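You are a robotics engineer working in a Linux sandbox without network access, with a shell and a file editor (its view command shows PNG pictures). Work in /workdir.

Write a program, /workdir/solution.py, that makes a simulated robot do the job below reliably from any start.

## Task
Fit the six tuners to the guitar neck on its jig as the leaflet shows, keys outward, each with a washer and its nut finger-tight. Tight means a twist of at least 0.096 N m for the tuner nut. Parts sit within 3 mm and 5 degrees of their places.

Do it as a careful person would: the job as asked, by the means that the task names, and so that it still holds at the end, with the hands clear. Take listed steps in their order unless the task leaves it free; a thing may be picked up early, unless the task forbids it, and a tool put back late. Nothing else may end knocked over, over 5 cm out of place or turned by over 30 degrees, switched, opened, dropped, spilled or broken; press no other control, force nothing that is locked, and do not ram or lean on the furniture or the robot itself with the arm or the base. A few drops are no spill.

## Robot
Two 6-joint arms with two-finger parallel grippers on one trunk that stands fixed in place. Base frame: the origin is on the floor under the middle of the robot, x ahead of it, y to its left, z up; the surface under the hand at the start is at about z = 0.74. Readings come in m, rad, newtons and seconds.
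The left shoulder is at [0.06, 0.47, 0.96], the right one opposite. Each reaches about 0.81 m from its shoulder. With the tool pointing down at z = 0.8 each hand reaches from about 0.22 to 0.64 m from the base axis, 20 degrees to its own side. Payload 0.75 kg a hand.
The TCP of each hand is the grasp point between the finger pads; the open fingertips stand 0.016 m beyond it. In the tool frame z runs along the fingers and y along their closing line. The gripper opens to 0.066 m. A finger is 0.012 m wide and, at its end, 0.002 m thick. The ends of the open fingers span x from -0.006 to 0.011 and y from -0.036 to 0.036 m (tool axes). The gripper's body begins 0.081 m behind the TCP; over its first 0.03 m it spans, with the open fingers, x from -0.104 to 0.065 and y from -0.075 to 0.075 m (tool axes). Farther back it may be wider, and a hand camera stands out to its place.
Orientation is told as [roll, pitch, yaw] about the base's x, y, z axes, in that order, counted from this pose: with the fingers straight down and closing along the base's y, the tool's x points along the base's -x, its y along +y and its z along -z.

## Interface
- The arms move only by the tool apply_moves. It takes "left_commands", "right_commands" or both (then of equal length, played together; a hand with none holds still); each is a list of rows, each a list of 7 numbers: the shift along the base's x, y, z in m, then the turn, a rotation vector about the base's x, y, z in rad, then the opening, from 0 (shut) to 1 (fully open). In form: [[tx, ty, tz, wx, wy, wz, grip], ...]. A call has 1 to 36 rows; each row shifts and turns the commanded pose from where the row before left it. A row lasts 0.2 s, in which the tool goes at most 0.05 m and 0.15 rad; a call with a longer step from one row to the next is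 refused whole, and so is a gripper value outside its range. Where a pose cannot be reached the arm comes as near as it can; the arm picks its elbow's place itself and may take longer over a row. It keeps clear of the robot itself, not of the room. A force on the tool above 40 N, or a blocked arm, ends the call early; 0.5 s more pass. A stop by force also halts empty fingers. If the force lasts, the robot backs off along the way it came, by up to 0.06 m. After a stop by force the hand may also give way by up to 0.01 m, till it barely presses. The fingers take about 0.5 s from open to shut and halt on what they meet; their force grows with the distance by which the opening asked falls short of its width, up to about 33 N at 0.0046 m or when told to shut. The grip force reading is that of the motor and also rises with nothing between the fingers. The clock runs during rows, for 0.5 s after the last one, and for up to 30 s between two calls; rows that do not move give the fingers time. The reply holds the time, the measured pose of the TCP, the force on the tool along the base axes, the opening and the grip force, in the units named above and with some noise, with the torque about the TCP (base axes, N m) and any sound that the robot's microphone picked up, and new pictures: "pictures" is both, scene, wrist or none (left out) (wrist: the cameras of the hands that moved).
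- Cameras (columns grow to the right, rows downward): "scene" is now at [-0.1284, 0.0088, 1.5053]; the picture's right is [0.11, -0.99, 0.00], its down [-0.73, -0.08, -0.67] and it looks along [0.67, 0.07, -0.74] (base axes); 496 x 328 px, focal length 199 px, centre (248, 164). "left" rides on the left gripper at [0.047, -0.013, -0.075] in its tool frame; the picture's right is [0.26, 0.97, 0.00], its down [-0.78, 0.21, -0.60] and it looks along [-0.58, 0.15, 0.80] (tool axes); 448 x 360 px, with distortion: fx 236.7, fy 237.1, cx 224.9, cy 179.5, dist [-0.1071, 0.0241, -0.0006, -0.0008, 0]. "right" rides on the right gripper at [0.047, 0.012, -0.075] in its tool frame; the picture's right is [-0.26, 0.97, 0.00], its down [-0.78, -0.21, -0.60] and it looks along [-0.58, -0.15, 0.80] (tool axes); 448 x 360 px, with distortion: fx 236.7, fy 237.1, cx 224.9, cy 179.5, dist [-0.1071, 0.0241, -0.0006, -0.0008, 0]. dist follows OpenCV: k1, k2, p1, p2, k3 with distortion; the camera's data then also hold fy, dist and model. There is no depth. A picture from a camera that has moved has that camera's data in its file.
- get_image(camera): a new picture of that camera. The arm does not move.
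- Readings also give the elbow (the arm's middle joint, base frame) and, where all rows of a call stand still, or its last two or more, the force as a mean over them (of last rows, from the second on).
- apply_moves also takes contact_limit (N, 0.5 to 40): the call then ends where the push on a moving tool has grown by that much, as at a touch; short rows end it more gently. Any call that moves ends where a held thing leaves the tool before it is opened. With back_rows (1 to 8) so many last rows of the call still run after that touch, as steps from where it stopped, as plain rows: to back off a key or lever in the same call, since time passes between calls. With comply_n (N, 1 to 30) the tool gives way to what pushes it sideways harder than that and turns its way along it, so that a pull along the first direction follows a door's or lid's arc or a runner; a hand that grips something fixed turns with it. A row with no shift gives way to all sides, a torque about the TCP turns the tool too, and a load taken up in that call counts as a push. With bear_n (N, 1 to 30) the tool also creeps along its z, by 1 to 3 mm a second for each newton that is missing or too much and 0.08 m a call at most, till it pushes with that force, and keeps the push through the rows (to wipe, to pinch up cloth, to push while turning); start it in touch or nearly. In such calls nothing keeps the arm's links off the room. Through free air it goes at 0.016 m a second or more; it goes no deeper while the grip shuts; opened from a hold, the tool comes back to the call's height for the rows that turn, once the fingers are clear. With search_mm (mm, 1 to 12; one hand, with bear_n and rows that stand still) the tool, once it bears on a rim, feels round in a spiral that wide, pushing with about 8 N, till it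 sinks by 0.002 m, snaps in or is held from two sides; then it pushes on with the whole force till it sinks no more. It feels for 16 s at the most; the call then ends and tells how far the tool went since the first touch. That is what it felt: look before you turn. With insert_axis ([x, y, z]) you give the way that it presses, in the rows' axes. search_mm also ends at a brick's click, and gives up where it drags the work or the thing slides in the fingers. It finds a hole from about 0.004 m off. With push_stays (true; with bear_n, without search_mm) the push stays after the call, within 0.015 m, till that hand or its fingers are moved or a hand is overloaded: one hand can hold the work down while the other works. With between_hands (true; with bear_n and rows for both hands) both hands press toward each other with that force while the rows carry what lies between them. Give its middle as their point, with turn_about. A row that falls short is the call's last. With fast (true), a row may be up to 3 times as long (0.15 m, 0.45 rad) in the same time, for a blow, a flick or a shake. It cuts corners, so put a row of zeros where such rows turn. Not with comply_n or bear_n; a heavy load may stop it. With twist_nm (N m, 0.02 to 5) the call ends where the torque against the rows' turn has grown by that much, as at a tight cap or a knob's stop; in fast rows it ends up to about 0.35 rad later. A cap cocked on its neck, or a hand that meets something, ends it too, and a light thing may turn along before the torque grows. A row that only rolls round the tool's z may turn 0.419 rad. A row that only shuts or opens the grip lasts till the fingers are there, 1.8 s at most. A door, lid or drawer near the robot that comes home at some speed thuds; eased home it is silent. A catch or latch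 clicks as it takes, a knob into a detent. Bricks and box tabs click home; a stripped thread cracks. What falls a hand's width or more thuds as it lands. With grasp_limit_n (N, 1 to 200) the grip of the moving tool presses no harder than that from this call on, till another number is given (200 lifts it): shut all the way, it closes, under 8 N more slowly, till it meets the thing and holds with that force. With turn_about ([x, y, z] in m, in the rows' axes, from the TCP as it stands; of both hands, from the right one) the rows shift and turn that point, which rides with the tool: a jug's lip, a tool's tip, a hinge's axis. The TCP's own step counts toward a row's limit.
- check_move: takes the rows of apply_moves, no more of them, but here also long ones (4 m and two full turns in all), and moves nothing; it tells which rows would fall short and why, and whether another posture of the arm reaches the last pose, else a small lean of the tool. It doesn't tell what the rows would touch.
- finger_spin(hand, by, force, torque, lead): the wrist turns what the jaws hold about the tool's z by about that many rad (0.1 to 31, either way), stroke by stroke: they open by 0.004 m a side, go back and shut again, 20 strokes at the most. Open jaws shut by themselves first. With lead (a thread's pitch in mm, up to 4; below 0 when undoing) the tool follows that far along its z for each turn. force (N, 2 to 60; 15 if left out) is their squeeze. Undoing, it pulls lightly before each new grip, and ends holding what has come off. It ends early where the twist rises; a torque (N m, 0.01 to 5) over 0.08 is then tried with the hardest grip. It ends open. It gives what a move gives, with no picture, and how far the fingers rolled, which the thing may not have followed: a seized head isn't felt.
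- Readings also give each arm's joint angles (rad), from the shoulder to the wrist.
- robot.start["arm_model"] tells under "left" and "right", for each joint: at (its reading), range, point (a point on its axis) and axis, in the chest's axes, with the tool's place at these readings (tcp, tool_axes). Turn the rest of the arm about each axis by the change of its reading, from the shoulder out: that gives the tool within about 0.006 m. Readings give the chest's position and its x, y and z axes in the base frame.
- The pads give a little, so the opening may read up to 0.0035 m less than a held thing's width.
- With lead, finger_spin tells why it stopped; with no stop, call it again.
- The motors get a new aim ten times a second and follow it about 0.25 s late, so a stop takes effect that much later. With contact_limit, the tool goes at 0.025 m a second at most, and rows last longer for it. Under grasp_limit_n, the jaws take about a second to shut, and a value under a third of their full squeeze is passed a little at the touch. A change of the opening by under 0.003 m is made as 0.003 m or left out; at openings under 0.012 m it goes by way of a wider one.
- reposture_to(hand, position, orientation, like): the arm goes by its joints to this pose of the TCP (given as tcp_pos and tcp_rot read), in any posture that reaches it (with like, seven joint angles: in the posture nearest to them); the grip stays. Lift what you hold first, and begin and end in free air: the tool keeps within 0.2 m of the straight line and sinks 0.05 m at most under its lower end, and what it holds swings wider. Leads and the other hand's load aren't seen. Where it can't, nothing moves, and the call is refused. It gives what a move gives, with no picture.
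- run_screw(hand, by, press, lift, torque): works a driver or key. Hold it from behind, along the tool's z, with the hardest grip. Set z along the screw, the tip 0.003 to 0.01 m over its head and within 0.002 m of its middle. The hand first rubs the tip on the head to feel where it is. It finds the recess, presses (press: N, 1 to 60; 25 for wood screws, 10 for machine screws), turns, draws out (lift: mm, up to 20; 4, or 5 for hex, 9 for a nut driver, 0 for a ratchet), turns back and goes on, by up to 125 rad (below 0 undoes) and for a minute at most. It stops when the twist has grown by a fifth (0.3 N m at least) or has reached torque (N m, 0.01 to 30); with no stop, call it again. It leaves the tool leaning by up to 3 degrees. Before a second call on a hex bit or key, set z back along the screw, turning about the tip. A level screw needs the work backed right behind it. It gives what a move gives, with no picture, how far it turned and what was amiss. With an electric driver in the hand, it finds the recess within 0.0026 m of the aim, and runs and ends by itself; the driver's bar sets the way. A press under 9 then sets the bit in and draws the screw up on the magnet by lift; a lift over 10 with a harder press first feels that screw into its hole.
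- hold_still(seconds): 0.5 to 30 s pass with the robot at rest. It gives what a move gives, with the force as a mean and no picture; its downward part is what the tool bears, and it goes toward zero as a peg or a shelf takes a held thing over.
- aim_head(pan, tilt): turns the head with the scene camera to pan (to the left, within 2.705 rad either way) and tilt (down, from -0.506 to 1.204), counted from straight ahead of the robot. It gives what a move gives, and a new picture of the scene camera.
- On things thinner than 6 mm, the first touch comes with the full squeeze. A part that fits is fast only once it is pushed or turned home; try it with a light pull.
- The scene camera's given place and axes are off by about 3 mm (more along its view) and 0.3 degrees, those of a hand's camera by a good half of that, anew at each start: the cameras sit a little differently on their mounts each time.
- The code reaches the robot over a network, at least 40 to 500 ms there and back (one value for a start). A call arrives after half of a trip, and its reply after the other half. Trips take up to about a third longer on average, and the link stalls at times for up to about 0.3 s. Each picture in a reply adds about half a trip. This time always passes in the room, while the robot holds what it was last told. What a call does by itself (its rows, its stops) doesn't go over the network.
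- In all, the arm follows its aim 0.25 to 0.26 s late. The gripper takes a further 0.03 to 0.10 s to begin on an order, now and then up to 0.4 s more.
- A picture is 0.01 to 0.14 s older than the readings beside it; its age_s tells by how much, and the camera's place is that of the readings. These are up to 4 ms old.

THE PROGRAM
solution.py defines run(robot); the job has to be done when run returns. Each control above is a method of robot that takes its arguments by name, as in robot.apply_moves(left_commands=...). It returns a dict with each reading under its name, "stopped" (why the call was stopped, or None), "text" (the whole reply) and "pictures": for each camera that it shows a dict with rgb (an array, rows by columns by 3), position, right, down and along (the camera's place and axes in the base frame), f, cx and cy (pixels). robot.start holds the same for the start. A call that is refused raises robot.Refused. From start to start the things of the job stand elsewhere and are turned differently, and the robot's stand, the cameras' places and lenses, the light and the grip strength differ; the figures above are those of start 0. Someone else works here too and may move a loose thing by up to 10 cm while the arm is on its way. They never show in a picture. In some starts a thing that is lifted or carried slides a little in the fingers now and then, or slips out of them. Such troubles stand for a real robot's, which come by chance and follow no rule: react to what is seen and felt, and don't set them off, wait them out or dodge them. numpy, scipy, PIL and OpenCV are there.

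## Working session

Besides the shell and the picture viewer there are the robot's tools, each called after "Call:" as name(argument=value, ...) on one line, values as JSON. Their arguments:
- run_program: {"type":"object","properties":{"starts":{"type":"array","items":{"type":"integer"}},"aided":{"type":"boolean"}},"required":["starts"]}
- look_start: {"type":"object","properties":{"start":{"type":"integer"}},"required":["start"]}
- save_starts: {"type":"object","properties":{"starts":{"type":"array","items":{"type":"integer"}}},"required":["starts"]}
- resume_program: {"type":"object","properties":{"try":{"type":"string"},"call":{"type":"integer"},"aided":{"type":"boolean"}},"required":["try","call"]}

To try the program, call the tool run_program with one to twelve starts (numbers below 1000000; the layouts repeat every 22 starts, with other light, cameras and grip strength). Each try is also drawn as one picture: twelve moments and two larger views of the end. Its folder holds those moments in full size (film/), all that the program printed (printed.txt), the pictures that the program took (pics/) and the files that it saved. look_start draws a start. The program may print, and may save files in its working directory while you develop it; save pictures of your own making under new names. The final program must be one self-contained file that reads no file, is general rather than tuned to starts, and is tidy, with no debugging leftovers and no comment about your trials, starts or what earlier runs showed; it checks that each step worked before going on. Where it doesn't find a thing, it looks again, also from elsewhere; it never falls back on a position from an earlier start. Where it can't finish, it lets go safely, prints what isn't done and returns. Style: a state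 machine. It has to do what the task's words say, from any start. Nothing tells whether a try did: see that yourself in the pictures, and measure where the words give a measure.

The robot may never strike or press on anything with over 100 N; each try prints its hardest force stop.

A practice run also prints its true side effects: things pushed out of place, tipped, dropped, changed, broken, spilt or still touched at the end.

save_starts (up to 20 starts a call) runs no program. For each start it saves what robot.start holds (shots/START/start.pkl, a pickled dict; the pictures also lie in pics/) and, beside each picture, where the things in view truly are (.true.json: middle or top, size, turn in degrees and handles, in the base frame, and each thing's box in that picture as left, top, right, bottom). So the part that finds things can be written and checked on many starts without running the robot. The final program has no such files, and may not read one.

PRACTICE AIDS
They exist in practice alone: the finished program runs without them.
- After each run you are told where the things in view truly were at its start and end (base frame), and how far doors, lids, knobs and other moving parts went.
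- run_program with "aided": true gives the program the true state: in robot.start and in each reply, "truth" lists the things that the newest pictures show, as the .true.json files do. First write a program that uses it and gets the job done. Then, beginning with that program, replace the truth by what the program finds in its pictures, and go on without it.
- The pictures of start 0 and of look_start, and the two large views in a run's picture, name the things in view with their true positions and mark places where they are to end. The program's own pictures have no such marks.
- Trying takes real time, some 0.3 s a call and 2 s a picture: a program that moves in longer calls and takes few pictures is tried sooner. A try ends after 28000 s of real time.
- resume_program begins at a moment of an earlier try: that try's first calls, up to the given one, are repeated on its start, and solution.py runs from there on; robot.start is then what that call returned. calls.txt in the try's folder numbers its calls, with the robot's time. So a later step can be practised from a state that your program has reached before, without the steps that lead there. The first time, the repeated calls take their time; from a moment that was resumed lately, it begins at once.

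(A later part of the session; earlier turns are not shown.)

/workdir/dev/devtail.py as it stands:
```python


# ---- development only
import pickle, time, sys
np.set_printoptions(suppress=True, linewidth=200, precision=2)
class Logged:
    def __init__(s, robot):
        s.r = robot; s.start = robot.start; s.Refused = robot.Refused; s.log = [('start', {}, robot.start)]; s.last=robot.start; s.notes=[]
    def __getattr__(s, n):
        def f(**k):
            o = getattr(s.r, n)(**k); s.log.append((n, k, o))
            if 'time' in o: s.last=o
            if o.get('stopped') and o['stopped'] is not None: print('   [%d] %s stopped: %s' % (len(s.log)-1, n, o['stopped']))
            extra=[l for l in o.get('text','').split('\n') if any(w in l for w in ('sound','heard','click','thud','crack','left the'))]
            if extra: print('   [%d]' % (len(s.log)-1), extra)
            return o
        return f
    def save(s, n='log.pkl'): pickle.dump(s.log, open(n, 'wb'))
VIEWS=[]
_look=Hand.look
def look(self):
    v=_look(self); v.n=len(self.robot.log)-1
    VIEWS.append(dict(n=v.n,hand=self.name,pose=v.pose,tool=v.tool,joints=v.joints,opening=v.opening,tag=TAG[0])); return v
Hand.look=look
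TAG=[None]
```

```bash
cd /workdir/dev; ls -la . src; cat b.sh; cat p.sh
```

```text
.:
total 616
drwxr-xr-x 3 agent agent   4096 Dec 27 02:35 .
drwxr-xr-x 9 agent agent   4096 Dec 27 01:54 ..
-rw-r--r-- 1 agent agent    676 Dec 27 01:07 a1.py
-rw-r--r-- 1 agent agent    585 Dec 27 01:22 a10.py
-rw-r--r-- 1 agent agent    627 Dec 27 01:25 a11.py
-rw-r--r-- 1 agent agent   1395 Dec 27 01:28 a12.py
-rw-r--r-- 1 agent agent    953 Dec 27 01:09 a2.py
-rw-r--r-- 1 agent agent   1427 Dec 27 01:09 a3.py
-rw-r--r-- 1 agent agent    255 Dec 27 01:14 a4.py
-rw-r--r-- 1 agent agent   3247 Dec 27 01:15 a5.py
-rw-r--r-- 1 agent agent    430 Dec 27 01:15 a6.py
-rw-r--r-- 1 agent agent   1892 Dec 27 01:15 a7.py
-rw-r--r-- 1 agent agent    942 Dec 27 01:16 a8.py
-rw-r--r-- 1 agent agent   2577 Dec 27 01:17 a9.py
-rw-r--r-- 1 agent agent   2150 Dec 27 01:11 arm0.py
-rwxr-xr-x 1 agent agent    113 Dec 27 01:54 b.sh
-rw-r--r-- 1 agent agent    254 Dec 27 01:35 b1.py
-rw-r--r-- 1 agent agent    304 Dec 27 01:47 c1.py
-rw-r--r-- 1 agent agent    324 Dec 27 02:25 c10.py
-rw-r--r-- 1 agent agent    389 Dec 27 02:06 c11.py
-rw-r--r-- 1 agent agent    834 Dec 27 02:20 c12.py
-rw-r--r-- 1 agent agent    737 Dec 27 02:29 c13.py
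-rw-r--r-- 1 agent agent    579 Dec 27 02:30 c14.py
-rw-r--r-- 1 agent agent    640 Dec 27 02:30 c15.py
-rw-r--r-- 1 agent agent   1413 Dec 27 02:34 c16.py
-rw-r--r-- 1 agent agent   1054 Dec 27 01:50 c2.py
-rw-r--r-- 1 agent agent    245 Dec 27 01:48 c3.py
-rw-r--r-- 1 agent agent   1545 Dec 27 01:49 c4.py
-rw-r--r-- 1 agent agent    439 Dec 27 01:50 c5.py
-rw-r--r-- 1 agent agent    169 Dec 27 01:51 c6.py
-rw-r--r-- 1 agent agent   2336 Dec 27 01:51 c7.py
-rw-r--r-- 1 agent agent    520 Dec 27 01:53 c8.py
-rw-r--r-- 1 agent agent    362 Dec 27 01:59 c9.py
-rw-r--r-- 1 agent agent   1107 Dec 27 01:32 devtail.py
-rw-r--r-- 1 agent agent    872 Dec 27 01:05 e1.py
-rw-r--r-- 1 agent agent    922 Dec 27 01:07 e2.py
-rw-r--r-- 1 agent agent   1280 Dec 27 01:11 e3.py
-rw-r--r-- 1 agent agent   1852 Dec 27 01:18 e4.py
-rw-r--r-- 1 agent agent    481 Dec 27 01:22 e5.py
-rw-r--r-- 1 agent agent    751 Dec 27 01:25 e6.py
-rw-r--r-- 1 agent agent    968 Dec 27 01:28 e7.py
-rw-r--r-- 1 agent agent   1706 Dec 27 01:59 e8.py
-rw-r--r-- 1 agent agent   1494 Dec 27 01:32 e9.py
-rw-r--r-- 1 agent agent   3836 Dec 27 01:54 f1.py
-rw-r--r-- 1 agent agent   2585 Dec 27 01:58 f2.py
-rw-r--r-- 1 agent agent    680 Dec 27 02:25 f3.py
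-rw-r--r-- 1 agent agent   1699 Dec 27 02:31 f4.py
-rw-r--r-- 1 agent agent   2857 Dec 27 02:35 f5.py
-rw-r--r-- 1 agent agent   5576 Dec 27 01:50 geo.py
-rw-r--r-- 1 agent agent    767 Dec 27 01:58 h1.py
-rw-r--r-- 1 agent agent   1061 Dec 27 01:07 kin.py
-rw-r--r-- 1 agent agent    866 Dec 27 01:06 mont.py
-rwxr-xr-x 1 agent agent     98 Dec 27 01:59 p.sh
-rw-r--r-- 1 agent agent    983 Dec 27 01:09 plot.py
-rw-r--r-- 1 agent agent 380189 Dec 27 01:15 poses.pkl
-rw-r--r-- 1 agent agent    172 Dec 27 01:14 pre.py
-rw-r--r-- 1 agent agent   1644 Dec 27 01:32 pre2.py
drwxr-xr-x 2 agent agent   4096 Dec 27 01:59 src
-rw-r--r-- 1 agent agent   2308 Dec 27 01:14 vis0.py
-rw-r--r-- 1 agent agent   1578 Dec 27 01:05 xlib.py

src:
total 44
drwxr-xr-x 2 agent agent 4096 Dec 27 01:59 .
drwxr-xr-x 3 agent agent 4096 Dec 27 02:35 ..
-rw-r--r-- 1 agent agent 2147 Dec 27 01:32 00_base.py
-rw-r--r-- 1 agent agent 8856 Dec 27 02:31 10_hand.py
-rw-r--r-- 1 agent agent 8112 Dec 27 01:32 20_view.py
-rw-r--r-- 1 agent agent 5103 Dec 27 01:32 30_fingers_plate.py
-rw-r--r-- 1 agent agent 3893 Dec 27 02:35 40_tuner.py
#!/bin/bash
cd /workdir/dev; cat src/*.py devtail.py "$@" > ../solution.py; python3 -m py_compile ../solution.py
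#!/bin/bash
cd /workdir/runs; d=$(ls -d [0-9]* | tail -1); echo $d; head -c ${1:-6000} $d/out.txt
```

```bash
cd /workdir/dev; cat src/00_base.py src/10_hand.py
```

```text
"""Fit six tuners, washers and nuts to a guitar neck on its jig."""

import cv2
import numpy as np
from scipy.ndimage import map_coordinates
from scipy.optimize import least_squares
from scipy.spatial.transform import Rotation

MM = 0.001
DEG = np.pi / 180
UP = np.array([0.0, 0.0, 1.0])
TABLE = 0.74


class Trouble(Exception):
    """A step could not be carried out."""


# ---------------------------------------------------------------- geometry

def norm(v, axis=None):
    return np.linalg.norm(v, axis=axis)


def unit(v):
    return v / np.maximum(np.linalg.norm(v, axis=-1, keepdims=True), 1e-12)


def wrap(angle, period=2 * np.pi):
    return (angle + period / 2) % period - period / 2


def rot_z(a):
    c, s = np.cos(a), np.sin(a)
    return np.array([[c, -s, 0], [s, c, 0], [0, 0, 1.0]])


def rot_y(a):
    c, s = np.cos(a), np.sin(a)
    return np.array([[c, 0, s], [0, 1.0, 0], [-s, 0, c]])


def rot(vector):
    return cv2.Rodrigues(np.asarray(vector, float))[0]


def rotvec(matrix):
    return Rotation.from_matrix(matrix).as_rotvec()


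def frame(R=np.eye(3), p=(0, 0, 0)):
    T = np.eye(4)
    T[:3, :3], T[:3, 3] = R, p
    return T


def flat(p, yaw=0.0):
    return frame(rot_z(yaw), p)


def inverse(T):
    return frame(T[:3, :3].T, -T[:3, :3].T @ T[:3, 3])


def place(T, points):
    return np.asarray(points, float) @ T[:3, :3].T + T[:3, 3]


def moved(T, shift):
    return frame(T[:3, :3], T[:3, 3] + shift)


def raised(T, height):
    return moved(T, UP * height)


def turned(T, R, about):
    return frame(R @ T[:3, :3], about + R @ (T[:3, 3] - about))


def yaw_of(T):
    return np.arctan2(T[1, 0], T[0, 0])


def tilt_of(T):
    return np.arccos(np.clip(T[2, 2], -1, 1))


def angle_between(A, B):
    return norm(rotvec(A[:3, :3] @ B[:3, :3].T))


def attitude(yaw, lean):
    """Tool axes; a positive lean turns the hand camera towards looking straight down."""
    return rot_z(yaw) @ rot_y(np.pi + lean)


def tool_at(point, R, held=(0, 0, 0)):
    """The tool pose with axes R that puts the tool-frame point `held` at `point`."""
    return frame(R, np.asarray(point) - R @ np.asarray(held, float))


# ---------------------------------------------------------------- arms

UPPER_ARM, FOREARM, WRIST_TO_TCP = 0.30594, 0.300, 0.1997
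REACH = 0.594
FULL_OPENING = 0.066
CREEP = 0.07


class Hand:
    """One arm: its kinematics, its calibration and moves that allow for joint friction.

    `joints` are the angles as the motors read them; poses are true ones, with the calibration
    applied. `slack` is how far each joint's aim is ahead of the joint.
    """

    def __init__(self, robot, name):
        self.robot, self.name = robot, name
        start = robot.start
        self.shoulder = np.add(start["arm_model"][name]["point"][1], start["chest position"])
        self.offsets, self.shift = np.zeros(6), np.zeros(3)
        self.slack = np.zeros(6)
        self.grip = 1.0
        self.note(start)
        self.given_mount = inverse(self.forward(self.joints)) @ camera_pose(start["pictures"][name])
        self.mount = self.given_mount

    def forward(self, q):
        upper = rot_z(q[0]) @ rot_y(q[1])
        fore = upper @ rot_y(q[2])
        R = fore @ rot_z(q[3]) @ rot_y(q[4]) @ rot_z(q[5])
        return frame(R, self.shoulder + UPPER_ARM * upper[:, 2] + FOREARM * fore[:, 2] + WRIST_TO_TCP * R[:, 2])

    def backward(self, T):
        w = T[:3, 3] - WRIST_TO_TCP * T[:3, 2] - self.shoulder
        elbow = np.arccos(np.clip((w @ w - UPPER_ARM ** 2 - FOREARM ** 2) / (2 * UPPER_ARM * FOREARM), -1, 1))
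        waist = np.arctan2(w[1], w[0])
        lift = np.arctan2(norm(w[:2]), w[2]) - np.arctan2(FOREARM * np.sin(elbow), UPPER_ARM + FOREARM * np.cos(elbow))
        M = (rot_z(waist) @ rot_y(lift + elbow)).T @ T[:3, :3]
        return np.array([waist, lift, elbow, np.arctan2(M[1, 2], M[0, 2]), np.arccos(np.clip(M[2, 2], -1, 1)),
                         np.arctan2(M[2, 1], -M[2, 0])])

    def jacobian(self, q):
        upper = rot_z(q[0]) @ rot_y(q[1])
        fore = upper @ rot_y(q[2])
        T = self.forward(q)
        elbow = self.shoulder + UPPER_ARM * upper[:, 2]
        wrist = elbow + FOREARM * fore[:, 2]
        axes = np.array([UP, upper[:, 1], upper[:, 1], fore[:, 2], (fore @ rot_z(q[3]))[:, 1], T[:3, 2]])
        arms = T[:3, 3] - np.array([self.shoulder, self.shoulder, elbow, wrist, wrist, wrist])
        return np.vstack([np.cross(axes, arms).T, axes.T])

    def pose_at(self, q):
        return moved(self.forward(q + self.offsets), self.shift)

    def joints_for(self, T):
        return self.backward(moved(T, -self.shift)) - self.offsets

    @property
    def pose(self):
        return self.pose_at(self.joints)

    def margin(self, T):
        """How far (roughly in rad) a pose lies inside the arm's range; negative if out of it."""
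        q = self.joints_for(T)
        wrist = T[:3, 3] - WRIST_TO_TCP * T[:3, 2] - self.shoulder - self.shift
        outward = np.arctan2(wrist[1], wrist[0]) * np.sign(self.shoulder[1])
        return min((REACH - norm(wrist)) * 15, (norm(wrist[:2]) - 0.2) * 8, 2.95 - abs(q[5]), 1.9 - abs(q[3]),
                   q[4] - 0.3, 2.05 - q[4], 1.0 - outward)

    def friction(self, q):
        return np.array([6.3, 6.0 + 9.5 * np.sin(max(q[1], 0)), 8.3, 2.2, 2.2, 5.2]) * 0.001

    def aim_for(self, q, slack):
        """The commanded pose that holds the joints at q against gravity."""
        span = UPPER_ARM * np.sin(q[1]) + FOREARM * np.sin(q[1] + q[2])
        return self.forward(q + slack + [0, -0.045 * span, 0, 0, 0, 0])

    def note(self, reply):
        R = Rotation.from_euler("xyz", reply[self.name + "_tcp_rot"]).as_matrix() @ rot_y(np.pi)
        self.joints = self.backward(frame(R, reply[self.name + "_tcp_pos"]))
        self.opening = reply[self.name + "_opening"]
        self.reply = reply
        return reply

    def send(self, rows, **options):
        rows = np.array(rows, float)
        rows[:, :6] = np.diff(np.round(np.cumsum(rows[:, :6], 0), 4), axis=0, prepend=0)
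        for first in range(0, len(rows), 36):
            chunk = rows[first:first + 36].tolist()
            reply = self.note(self.robot.apply_moves(**{self.name + "_commands": chunk}, **options))
            if reply["stopped"]:
                self.slack = np.zeros(6)
                break
        return reply

    def rows_through(self, poses, pace=1.0):
        """Rows that take the tool through the poses, with each joint's friction taken up ahead."""
        q, rows = self.joints, []
        aim = self.aim_for(q, self.slack)
        for T in poses:
            target = self.joints_for(T)
            limit = self.friction(target) * 0.9
            self.slack = np.clip(self.slack + 6 * (target - q), -limit, limit)
            new = self.aim_for(target, self.slack)
            shift, turn = new[:3, 3] - aim[:3, 3], rotvec(new[:3, :3] @ aim[:3, :3].T)
            parts = int(max(norm(shift) / (0.045 * pace), norm(turn) / (0.145 * pace))) + 1
            rows += [[*shift / parts, *turn / parts, self.grip]] * parts
            q, aim = target, new
        return rows

    def follow(self, poses, pace=1.0, **options):
        return self.send(self.rows_through(poses, pace), **options)

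    def line(self, goal, step=0.02):
        """Poses along a straight line of the TCP from here to the goal."""
        start = self.pose
        shift, turn = goal[:3, 3] - start[:3, 3], rotvec(goal[:3, :3] @ start[:3, :3].T)
        count = int(max(norm(shift) / step, norm(turn) / 0.1)) + 1
        return [frame(rot(turn * k) @ start[:3, :3], start[:3, 3] + shift * k) for k in np.arange(1, count + 1) / count]

    def swing(self, start, goal):
        """Poses from start to goal: the wrist goes straight, the hand's joints turn evenly, the TCP keeps its height."""
        a, b = self.joints_for(start), self.joints_for(goal)
        wrists = [T[:3, 3] - WRIST_TO_TCP * T[:3, 2] for T in (start, goal)]
        count = int(max(norm(goal[:3, 3] - start[:3, 3]) / 0.035, (norm((b - a)[3:]) + abs(b[0] - a[0])) / 0.125)) + 1
        poses = []
        for k in np.arange(1, count + 1) / count:
            T = self.pose_at(a + (b - a) * k)
            T[:3, 3] = wrists[0] + (wrists[1] - wrists[0]) * k + WRIST_TO_TCP * T[:3, 2]
            T[2, 3] = start[2, 3] + (goal[2, 3] - start[2, 3]) * k
            poses.append(T)
        return poses

    def travel(self, goal, height):
        """Rise to the height, cross over and come down on the goal."""
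        here = self.pose
        top, over = raised(here, max(height - here[2, 3], 0)), raised(goal, max(height - goal[2, 3], 0))
        down = over[2, 3] - goal[2, 3]
        poses = self.line(top) if top[2, 3] > here[2, 3] + MM else []
        poses += self.swing(top, over)
        poses += [raised(goal, h) for h in np.linspace(down, 0, int(down / 0.012) + 2)[1:] if down > MM]
        return self.follow(poses)

    def nudge(self, shift, pressing=False, **options):
        """One small straight step, sized so that the TCP moves by `shift` in spite of friction."""
        q, J = self.joints, self.jacobian(self.joints)
        to_joints, limit = np.linalg.inv(J)[:, :3], self.friction(q) * 0.92

        def motion(step):
            lead = self.slack + to_joints @ step
            return lead - np.clip(lead, -limit, limit) * (1 - CREEP)

        step = np.array(shift, float)
        for _ in range(80):
            step += 0.6 * (shift - J[:3] @ motion(step))
        step = np.round(step * min(1, 0.03 / max(norm(step), 1e-9)), 4)
        lead, expected = self.slack + to_joints @ step, motion(step)
        reply = self.send([[*step, 0, 0, 0, self.grip]], **options)
        if not reply["stopped"]:
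            self.slack = np.clip(lead - 0.65 * expected - 0.35 * (self.joints - q), -limit, limit)
        return reply

    def error(self, goal, held):
        return place(goal, held) - place(self.pose, held)

    def settle(self, goal, held=(0, 0, 0), across=0.4 * MM, height=0.8 * MM, angle=0.7 * DEG, tries=14):
        """Bring the tool-frame point `held` to where the goal pose has it."""
        for _ in range(3):
            if angle_between(goal, self.pose) > angle:
                self.follow(self.line(goal))
        for _ in range(tries):
            e = self.error(goal, held)
            if norm(e[:2]) < across and abs(e[2]) < height:
                return True
            if abs(e[2]) < height / 2:
                e[2] = 0
            self.nudge(e * 0.9)
        return False

    def set_opening(self, width, **options):
        self.grip = float(np.clip(width / FULL_OPENING, 0, 1))
        return self.send([[0, 0, 0, 0, 0, 0, self.grip]], **options)

    def look(self):
        """A picture from the hand camera, with the camera's calibrated pose."""
        picture = self.robot.get_image(camera=self.name)["pictures"][self.name]
        self.joints = self.backward(camera_pose(picture) @ inverse(self.given_mount))
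        return View(picture, self)
```

```bash
cd /workdir/dev; cat src/20_view.py src/30_fingers_plate.py src/40_tuner.py
```

```text
# ---------------------------------------------------------------- pictures

def camera_pose(picture):
    u, _, vt = np.linalg.svd(np.array([picture["right"], picture["down"], picture["along"]], float).T)
    return frame(u @ vt, picture["position"])


def sample(image, uv):
    return map_coordinates(image, [uv[..., 1], uv[..., 0]], order=1, cval=np.nan)


class View:
    """A picture together with its camera's pose and lens."""

    def __init__(self, picture, hand=None):
        self.rgb = picture["rgb"].astype(np.float32)
        self.red, self.green, self.blue = cv2.split(self.rgb)
        self.grey = self.rgb.mean(2)
        self.focal = np.array([picture["f"], picture.get("fy", picture["f"])])
        self.centre = np.array([picture["cx"], picture["cy"]])
        self.lens = np.array(picture.get("dist", np.zeros(5)), float)
        self.hidden = np.zeros(self.grey.shape, np.uint8)
        self.pose = camera_pose(picture)
        if hand:
            self.joints, self.opening, self.tool = hand.joints, hand.opening, hand.pose
            self.pose = self.tool @ hand.mount
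            for side in (-1, 1):
                self.hide(place(self.tool, finger_hull(side, self.opening)), 2)

    @property
    def eye(self):
        return self.pose[:3, 3]

    def project(self, points):
        local = (np.asarray(points) - self.eye) @ self.pose[:3, :3]
        depth = np.maximum(local[..., 2], MM)
        x, y = local[..., 0] / depth, local[..., 1] / depth
        r2 = np.minimum(x * x + y * y, 3)
        k1, k2, p1, p2, k3 = self.lens
        gain = 1 + r2 * (k1 + r2 * (k2 + r2 * k3))
        return np.stack([x * gain + 2 * p1 * x * y + p2 * (r2 + 2 * x * x),
                         y * gain + p1 * (r2 + 2 * y * y) + 2 * p2 * x * y], -1) * self.focal + self.centre

    def at_height(self, uv, z):
        """Where the rays through the pixels meet the level z."""
        matrix = np.array([[self.focal[0], 0, self.centre[0]], [0, self.focal[1], self.centre[1]], [0, 0, 1]])
        xy = cv2.undistortPoints(np.asarray(uv, float).reshape(-1, 1, 2), matrix, self.lens).reshape(-1, 2)
        rays = np.c_[xy, np.ones(len(xy))] @ self.pose[:3, :3].T
        return self.eye + rays * ((z - self.eye[2]) / np.minimum(rays[:, 2], -1e-3))[:, None]

    def silhouette(self, points, margin=0):
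        mask = np.zeros_like(self.hidden)
        hull = cv2.convexHull(np.round(np.clip(self.project(points), -2000, 2000) * 8).astype(np.int32))
        cv2.fillConvexPoly(mask, hull, 1, shift=3)
        return cv2.dilate(mask, np.ones((2 * margin + 1,) * 2, np.uint8)) if margin else mask

    def hide(self, points, margin=0):
        """Leave out the part of the picture that a convex body covers."""
        self.hidden |= self.silhouette(points, margin)

    def open_at(self, uv):
        return sample(self.hidden.astype(np.float32), uv) < 0.01

    def plan(self, image, T, half, step):
        """The image as seen from above on the xy plane of T; NaN where it is hidden."""
        xs, ys = (np.arange(-round(h / step), round(h / step) + 1) * step for h in half)
        grid = np.stack(np.meshgrid(xs, ys, [0.0], indexing="ij"), -1)[:, :, 0]
        uv = self.project(place(T, grid))
        return np.where(self.open_at(uv), sample(image, uv), np.nan)


class Edges:
    """Points on a thing's outline; `image` is brighter on the side to which `normals` point."""

    def __init__(self, image, points, tangents, normals, step, weight=1.0, check=None):
        self.image, self.points, self.tangents, self.normals = image, points, tangents, normals
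        self.step, self.weight, self.check = step, weight, check

    def measure(self, view, T, radius):
        """Search the picture across each projected point for the edge; gives the hits."""
        uv = view.project(place(T, self.points))
        along = unit(view.project(place(T, self.points + self.tangents * 1e-4)) - uv)
        across = along[:, ::-1] * [1, -1]
        outward = view.project(place(T, self.points + self.normals * 1e-4)) - uv
        across *= np.sign((outward * across).sum(1))[:, None]
        offsets = np.arange(-radius - 1.5, radius + 1.51, 0.5)
        profile = sample(self.image, uv[:, None] + across[:, None] * offsets[:, None])
        rise = np.nan_to_num(profile[:, 4:] - profile[:, :-4], nan=-999)
        best = np.clip(rise.argmax(1), 1, rise.shape[1] - 2)
        before, peak, after = (rise[np.arange(len(rise)), best + k] for k in (-1, 0, 1))
        offset = offsets[best + 2] + 0.25 * (before - after) / np.minimum(before - 2 * peak + after, -1e-6)
        good = (peak > self.step) & (peak >= np.maximum(before, after)) & (np.minimum(before, after) > -900)
        hits = uv + across * np.where(good, offset, 0)[:, None]
        visible = view.open_at(uv)
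        good &= visible & view.open_at(hits)
        if self.check:
            good &= self.check(hits, across)
        return self.points[good], hits[good], across[good], np.full(good.sum(), self.weight), visible.sum()


class Fit:
    """The pose at which a thing's outline matches a picture, near a guess with the given spread."""

    def __init__(self, view, outline, guess, spread, radii=(6, 4, 2.5, 1.5)):
        spread, x = np.asarray(spread, float), np.zeros(6)

        def pose(x):
            return frame(rot(x[3:]) @ guess[:3, :3], guess[:3, 3] + x[:3])

        def misses(x):
            return ((view.project(place(pose(x), points)) - hits) * across).sum(1)

        for radius in radii:
            found = [edges.measure(view, pose(x), radius) for edges in outline(view, pose(x))]
            points, hits, across, weights = (np.concatenate([f[k] for f in found]) for k in range(4))
            scale = max(0.4, radius / 4)
            for _ in range(4):
                miss = misses(x)
                J = np.stack([(misses(x + 1e-6 * e) - miss) / 1e-6 for e in np.eye(6)], 1)
                w = weights / (1 + (miss / scale) ** 2) / (2 * scale) ** 2
                self.information = J.T @ (J * w[:, None])
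                x = x - np.linalg.solve(self.information + np.diag(spread ** -2), J.T @ (w * miss) + x / spread ** 2)
        self.pose = pose(x)
        self.count = int((np.abs(misses(x)) < 0.8).sum())
        self.share = self.count / max(sum(f[4] for f in found), 1)


def spread(across, height, tilt, yaw):
    return np.array([across * MM, across * MM, height * MM, tilt * DEG, tilt * DEG, yaw * DEG])


def polygon(corners, z, spacing, trim=0.12):
    """Points, tangents and outward normals along an anticlockwise polygon at the level z."""
    corners = np.c_[np.asarray(corners, float), np.full(len(corners), z)]
    points, tangents = [], []
    for a, b in zip(corners, np.roll(corners, -1, 0)):
        ks = np.linspace(trim, 1 - trim, max(int(norm(b - a) / spacing), 2))[:, None]
        points.append(a + (b - a) * ks)
        tangents.append(np.tile(unit(b - a), (len(ks), 1)))
    tangents = np.vstack(tangents)
    return np.vstack(points), tangents, np.cross(tangents, UP)


def rectangle(x0, x1, y0, y1):
    return np.array([[x0, y0], [x1, y0], [x1, y1], [x0, y1]])


def circle(centre, radius, count):
    angles = np.arange(count) * 2 * np.pi / count
    normals = np.c_[np.cos(angles), np.sin(angles), np.zeros(count)]
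    return np.asarray(centre) + normals * radius, np.cross(UP, normals), normals


def prism(corners, z0, z1):
    return np.array([[x, y, z] for x, y in np.asarray(corners)[:, :2] for z in (z0, z1)])


def joined(parts):
    return [np.vstack(column) for column in zip(*parts)]


def facing(view, T, points, normals):
    """Which of the upright walls under these points the camera sees."""
    return ((place(inverse(T), view.eye) - points) * normals).sum(1) > 0


def best_match(plan, template):
    """The shift (in cells) of the template against a plan view that fits best, and its score."""
    scores = cv2.matchTemplate(np.nan_to_num(plan).astype(np.float32), template.astype(np.float32), cv2.TM_CCORR)
    index = np.unravel_index(scores.argmax(), scores.shape)
    return np.array(index) - (np.array(scores.shape) - 1) / 2, scores.max()


# ---------------------------------------------------------------- the fingers

TIP_X, TIP_Z = (-0.002, 0.0074), 0.0152


def finger_hull(side, opening):
    half = opening / 2
    corners = []
    for back, low, high, thick in ((0, 0, 0, 0.003), (0.02, -0.0076, 0.0045, 0.0115), (0.045, -0.017, 0.013, 0.024),
                                   (0.066, -0.025, 0.021, 0.045)):
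        corners += [[x, side * (half + y), TIP_Z - back]
                    for x in (TIP_X[0] + low, TIP_X[1] + high) for y in (0.109 * back, thick)]
    return np.array(corners)


def finger_outline(view, _):
    back, across = np.linspace(0.002, 0.04, 14), np.linspace(0.2, 0.8, 7)
    half, parts = view.opening / 2, []
    for side in (-1, 1):
        parts += [(np.c_[TIP_X[0] - 0.3775 * back, side * (half + 0.109 * back), TIP_Z - back],
                   np.tile([0.3775, -side * 0.109, 1], (14, 1)), np.tile([-1, 0, 0], (14, 1))),
                  (np.c_[TIP_X[0] + np.ptp(TIP_X) * across, np.full(7, side * half), np.full(7, TIP_Z)],
                   np.tile([1, 0, 0], (7, 1)), np.tile([0, 0, 1], (7, 1))),
                  (np.c_[TIP_X[1] + 0.0002 + 0.211 * back, side * (half + 0.0031 + 0.405 * back), TIP_Z - back][:7],
                   np.tile([-0.211, -side * 0.405, 1], (7, 1)), np.tile([0.3, side, 0], (7, 1)))]
    return [Edges(view.rgb.max(2), *joined(parts), 10)]


# ---------------------------------------------------------------- the jig

PLATE_TOP, PLATE_THICKNESS = 0.757, 0.003
PLATE = rectangle(-0.0431, 0.0431, -0.077, 0.073)
POCKET = rectangle(-0.01025, 0.01025, -0.0113, 0.0113)
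SEATS = np.array([[x, y, 0] for y in (0.038, 0, -0.038) for x in (0.025, -0.025)])


def is_red(view):
    return (view.red > 1.9 * view.green) & (view.red > 1.9 * view.blue) & (view.red > 60)


def plate_outline(view, T):
    parts = [polygon(PLATE, 0, 0.004, 0.03)]
    for seat in SEATS:
        points, tangents, normals = polygon(POCKET + seat[:2], 0, 0.003)
        parts.append((points, tangents, -normals))
    points, tangents, normals = joined(parts)
    wall = facing(view, T, points, normals)
    redness, red = view.red - 1.45 * view.green, is_red(view).astype(np.float32)

    def red_inside(hits, across):
        return sample(red, hits + 3 * across) > 0.5

    return [Edges(redness, points[k], tangents[k], -normals[k], 12, weight, red_inside)
            for k, weight in ((~wall, 1.0), (wall, 0.01))]


def locate_plate(view, guess):
    """The plate's pose in a hand picture whose camera may be a few centimetres and degrees off."""
    score = np.where(is_red(view), 1.0, -1.0)
    grid = np.stack(np.meshgrid(np.arange(-54, 55), np.arange(-88, 89), indexing="ij"), -1) * MM
    template = np.where(((grid > PLATE[0]) & (grid < PLATE[2])).all(2), 1.0, -1.0)
    for seat in SEATS:
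        template[(np.abs(grid - seat[:2]) < POCKET[2]).all(2)] = -3
    matches = []
    for yaw in np.arange(-10, 11, 2.5) * DEG:
        T = guess @ flat((0, 0, 0), yaw)
        shift, fit = best_match(view.plan(score, T, (0.104, 0.138), MM), template)
        matches.append((fit, T @ flat([*shift * MM, 0])))
    return Fit(view, plate_outline, max(matches, key=lambda m: m[0])[1], spread(20, 20, 8, 8), (12, 9, 6, 4, 2.5, 1.5, 1.5))


def fit_mount(hand, views):
    """The camera's place on the hand, from where the fingers show in its pictures."""
    view = views[0]
    view.rgb = np.sort([v.rgb for v in views], axis=0)[-2]
    view.hidden[:] = 0
    view.pose = hand.given_mount
    tries = [Fit(view, finger_outline, flat(shift), spread(6, 6, 0.15, 0.15), (12, 9, 6, 4, 2.5, 1.5))
             for shift in np.vstack([np.zeros(3), np.eye(3), -np.eye(3)]) * 0.003]
    fit = max(tries, key=lambda f: f.count)
    return inverse(fit.pose) @ hand.given_mount, fit.share


def calibrate(sightings, plate):
    """Solve for each arm's joint offsets and for the plate's pose.

    sightings: for each hand a list of (joints, the plate's pose in the camera frame).
    """
    hands = list(sightings)
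    mounts = [hand.mount for hand in hands]
    prior = np.r_[[0.008, 0.008, 2 * DEG], np.tile(np.r_[[0.03, 0.015, 0.015, 0.08, 0.04, 0.04], [0.002] * 3,
                                                         [0.3 * MM] * 3, [0.2 * DEG] * 3], len(hands))]

    def apply(x):
        for hand, mount, own in zip(hands, mounts, x[3:].reshape(len(hands), -1)):
            hand.offsets, hand.shift = own[:6], own[6:9]
            hand.mount = turned(moved(mount, own[9:12]), rot(own[12:]), np.array([0, 0, TIP_Z]))
        return moved(plate, [x[0], x[1], 0]) @ flat((0, 0, 0), x[2])

    def misses(x):
        T, out = apply(x), []
        for hand in hands:
            for joints, seen in sightings[hand]:
                S = hand.pose_at(joints) @ hand.mount @ seen
                out += [(S[:3, 3] - T[:3, 3]) / (0.4 * MM), rotvec(S[:3, :3] @ T[:3, :3].T) / (0.15 * DEG)]
        return np.concatenate(out + [x / prior])

    solution = least_squares(misses, np.zeros(len(prior)), x_scale=prior, loss="soft_l1", f_scale=2)
    return apply(solution.x), np.sqrt(np.mean(solution.fun ** 2))


# ---------------------------------------------------------------- the tuners
# A tuner's frame stands at the foot of its post, with the key along +x.

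BODY, BODY_TOP = rectangle(-0.0096, 0.0096, -0.0106, 0.0106), 0.0114
BUSH_RADIUS, BUSH_TOP, POST_RADIUS, POST_TOP = 0.0049, 0.033, 0.003, 0.0433
KEY_MIDDLE, KEY_TOP = 0.0307, 0.011
KEY = np.array([[KEY_MIDDLE + 0.0083 * np.sign(c) * abs(c) ** 0.725, 0.01055 * np.sign(s) * abs(s) ** 0.725]
                for c, s in circle((0, 0, 0), 1, 28)[0][:, :2]])


def cylinder(radius, z0, z1):
    return prism(circle((0, 0, 0), radius, 12)[0], z0, z1)


def in_sight(view, T, points, solids, margin=1):
    """Which of the points lie clear of the solids' outlines in the picture."""
    cover = sum(view.silhouette(place(T, solid), margin) for solid in solids).astype(np.float32)
    return sample(cover, view.project(place(T, points))) < 0.01


def tuner_outline(view, T):
    points, tangents, normals = polygon(KEY, KEY_TOP, 1, 0.25)
    wall = facing(view, T, points, normals)
    parts = [((points, tangents, normals), ~wall, 1.0), ((points, tangents, normals), wall, 0.3),
             (polygon(BODY, BODY_TOP, 0.0015), True, 0.6)]
    solids = [cylinder(BUSH_RADIUS, BODY_TOP, BUSH_TOP), cylinder(POST_RADIUS, BUSH_TOP, POST_TOP),
              prism(rectangle(0.01, 0.0225, -0.002, 0.002), 0.007, 0.011)]
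    edges = []
    for (points, tangents, normals), chosen, weight in parts:
        keep = chosen & in_sight(view, T, points, solids)
        edges.append(Edges(view.blue, points[keep], tangents[keep], -normals[keep], 10, weight))
    return edges


def creaminess(view, T):
    """How much yellower than the metal body the place of the key looks."""
    def tint(points, z):
        uv = view.project(place(T, np.c_[points, np.full(len(points), z)]))
        return np.median(np.nan_to_num(sample(view.green, uv) / (sample(view.blue, uv) + 1), nan=1))

    return tint((KEY + [KEY_MIDDLE, 0]) / 2, KEY_TOP) / tint(BODY * 0.75, BODY_TOP)


def tuner_near(view, guess, across=6, yaw=12):
    return Fit(view, tuner_outline, guess, spread(across, 1.0, 0.3, yaw), (6, 4, 2.5, 1.5, 1.5))


def find_tuners(view, level=TABLE):
    """Fits of the upright tuners that a hand picture shows well."""
    step, half = 0.0015, 0.3
    below = flat([*view.eye[:2], level + KEY_TOP])
    plan = view.plan(view.blue, below, (half, half), step)
    light = np.log(np.nan_to_num(plan, nan=np.nanmedian(plan)) + 8).astype(np.float32)
    disc = cv2.getStructuringElement(cv2.MORPH_ELLIPSE, (9, 9))
    solid = cv2.morphologyEx(light, cv2.MORPH_OPEN, disc)
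    raised_spots = cv2.morphologyEx(solid, cv2.MORPH_TOPHAT, cv2.getStructuringElement(cv2.MORPH_ELLIPSE, (19, 19)))
    _, _, stats, centres = cv2.connectedComponentsWithStats((raised_spots > 0.35).astype(np.uint8))
    probes = np.array([[x, y, BODY_TOP] for x in (-0.007, 0, 0.007) for y in (-0.008, 0.008)]
                      + [[x, 0, KEY_TOP] for x in (0.013, 0.016, 0.019)])
    gaps = np.array([[x, y, KEY_TOP] for x in (0.014, 0.018) for y in (-0.009, -0.006, 0.006, 0.009)])
    fits = []
    for area, centre in zip(stats[1:, 4] * step ** 2, centres[1:]):
        key = place(below, [*(centre[::-1] * step - half), -KEY_TOP])
        if not 1.5e-4 < area < 6e-4 or norm(key[:2] - view.eye[:2]) > 1.6 * (view.eye[2] - level):
            continue

        def contrast(T):
            on, off = (np.nan_to_num(sample(view.blue, view.project(place(T, p)))) for p in (probes, gaps))
            return np.sqrt(on).mean() - np.sqrt(off).mean()

        guess = max((flat(key, yaw) @ flat([-KEY_MIDDLE, 0, 0]) for yaw in np.arange(0, 360, 5) * DEG), key=contrast)
        fit = Fit(view, tuner_outline, guess, spread(4, 1.0, 0.3, 10), (3, 2.5, 1.5, 1.5))
        if fit.share > 0.65 and fit.count > 45 and creaminess(view, fit.pose) > 1.0:
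            fits.append(fit)
    return fits
```

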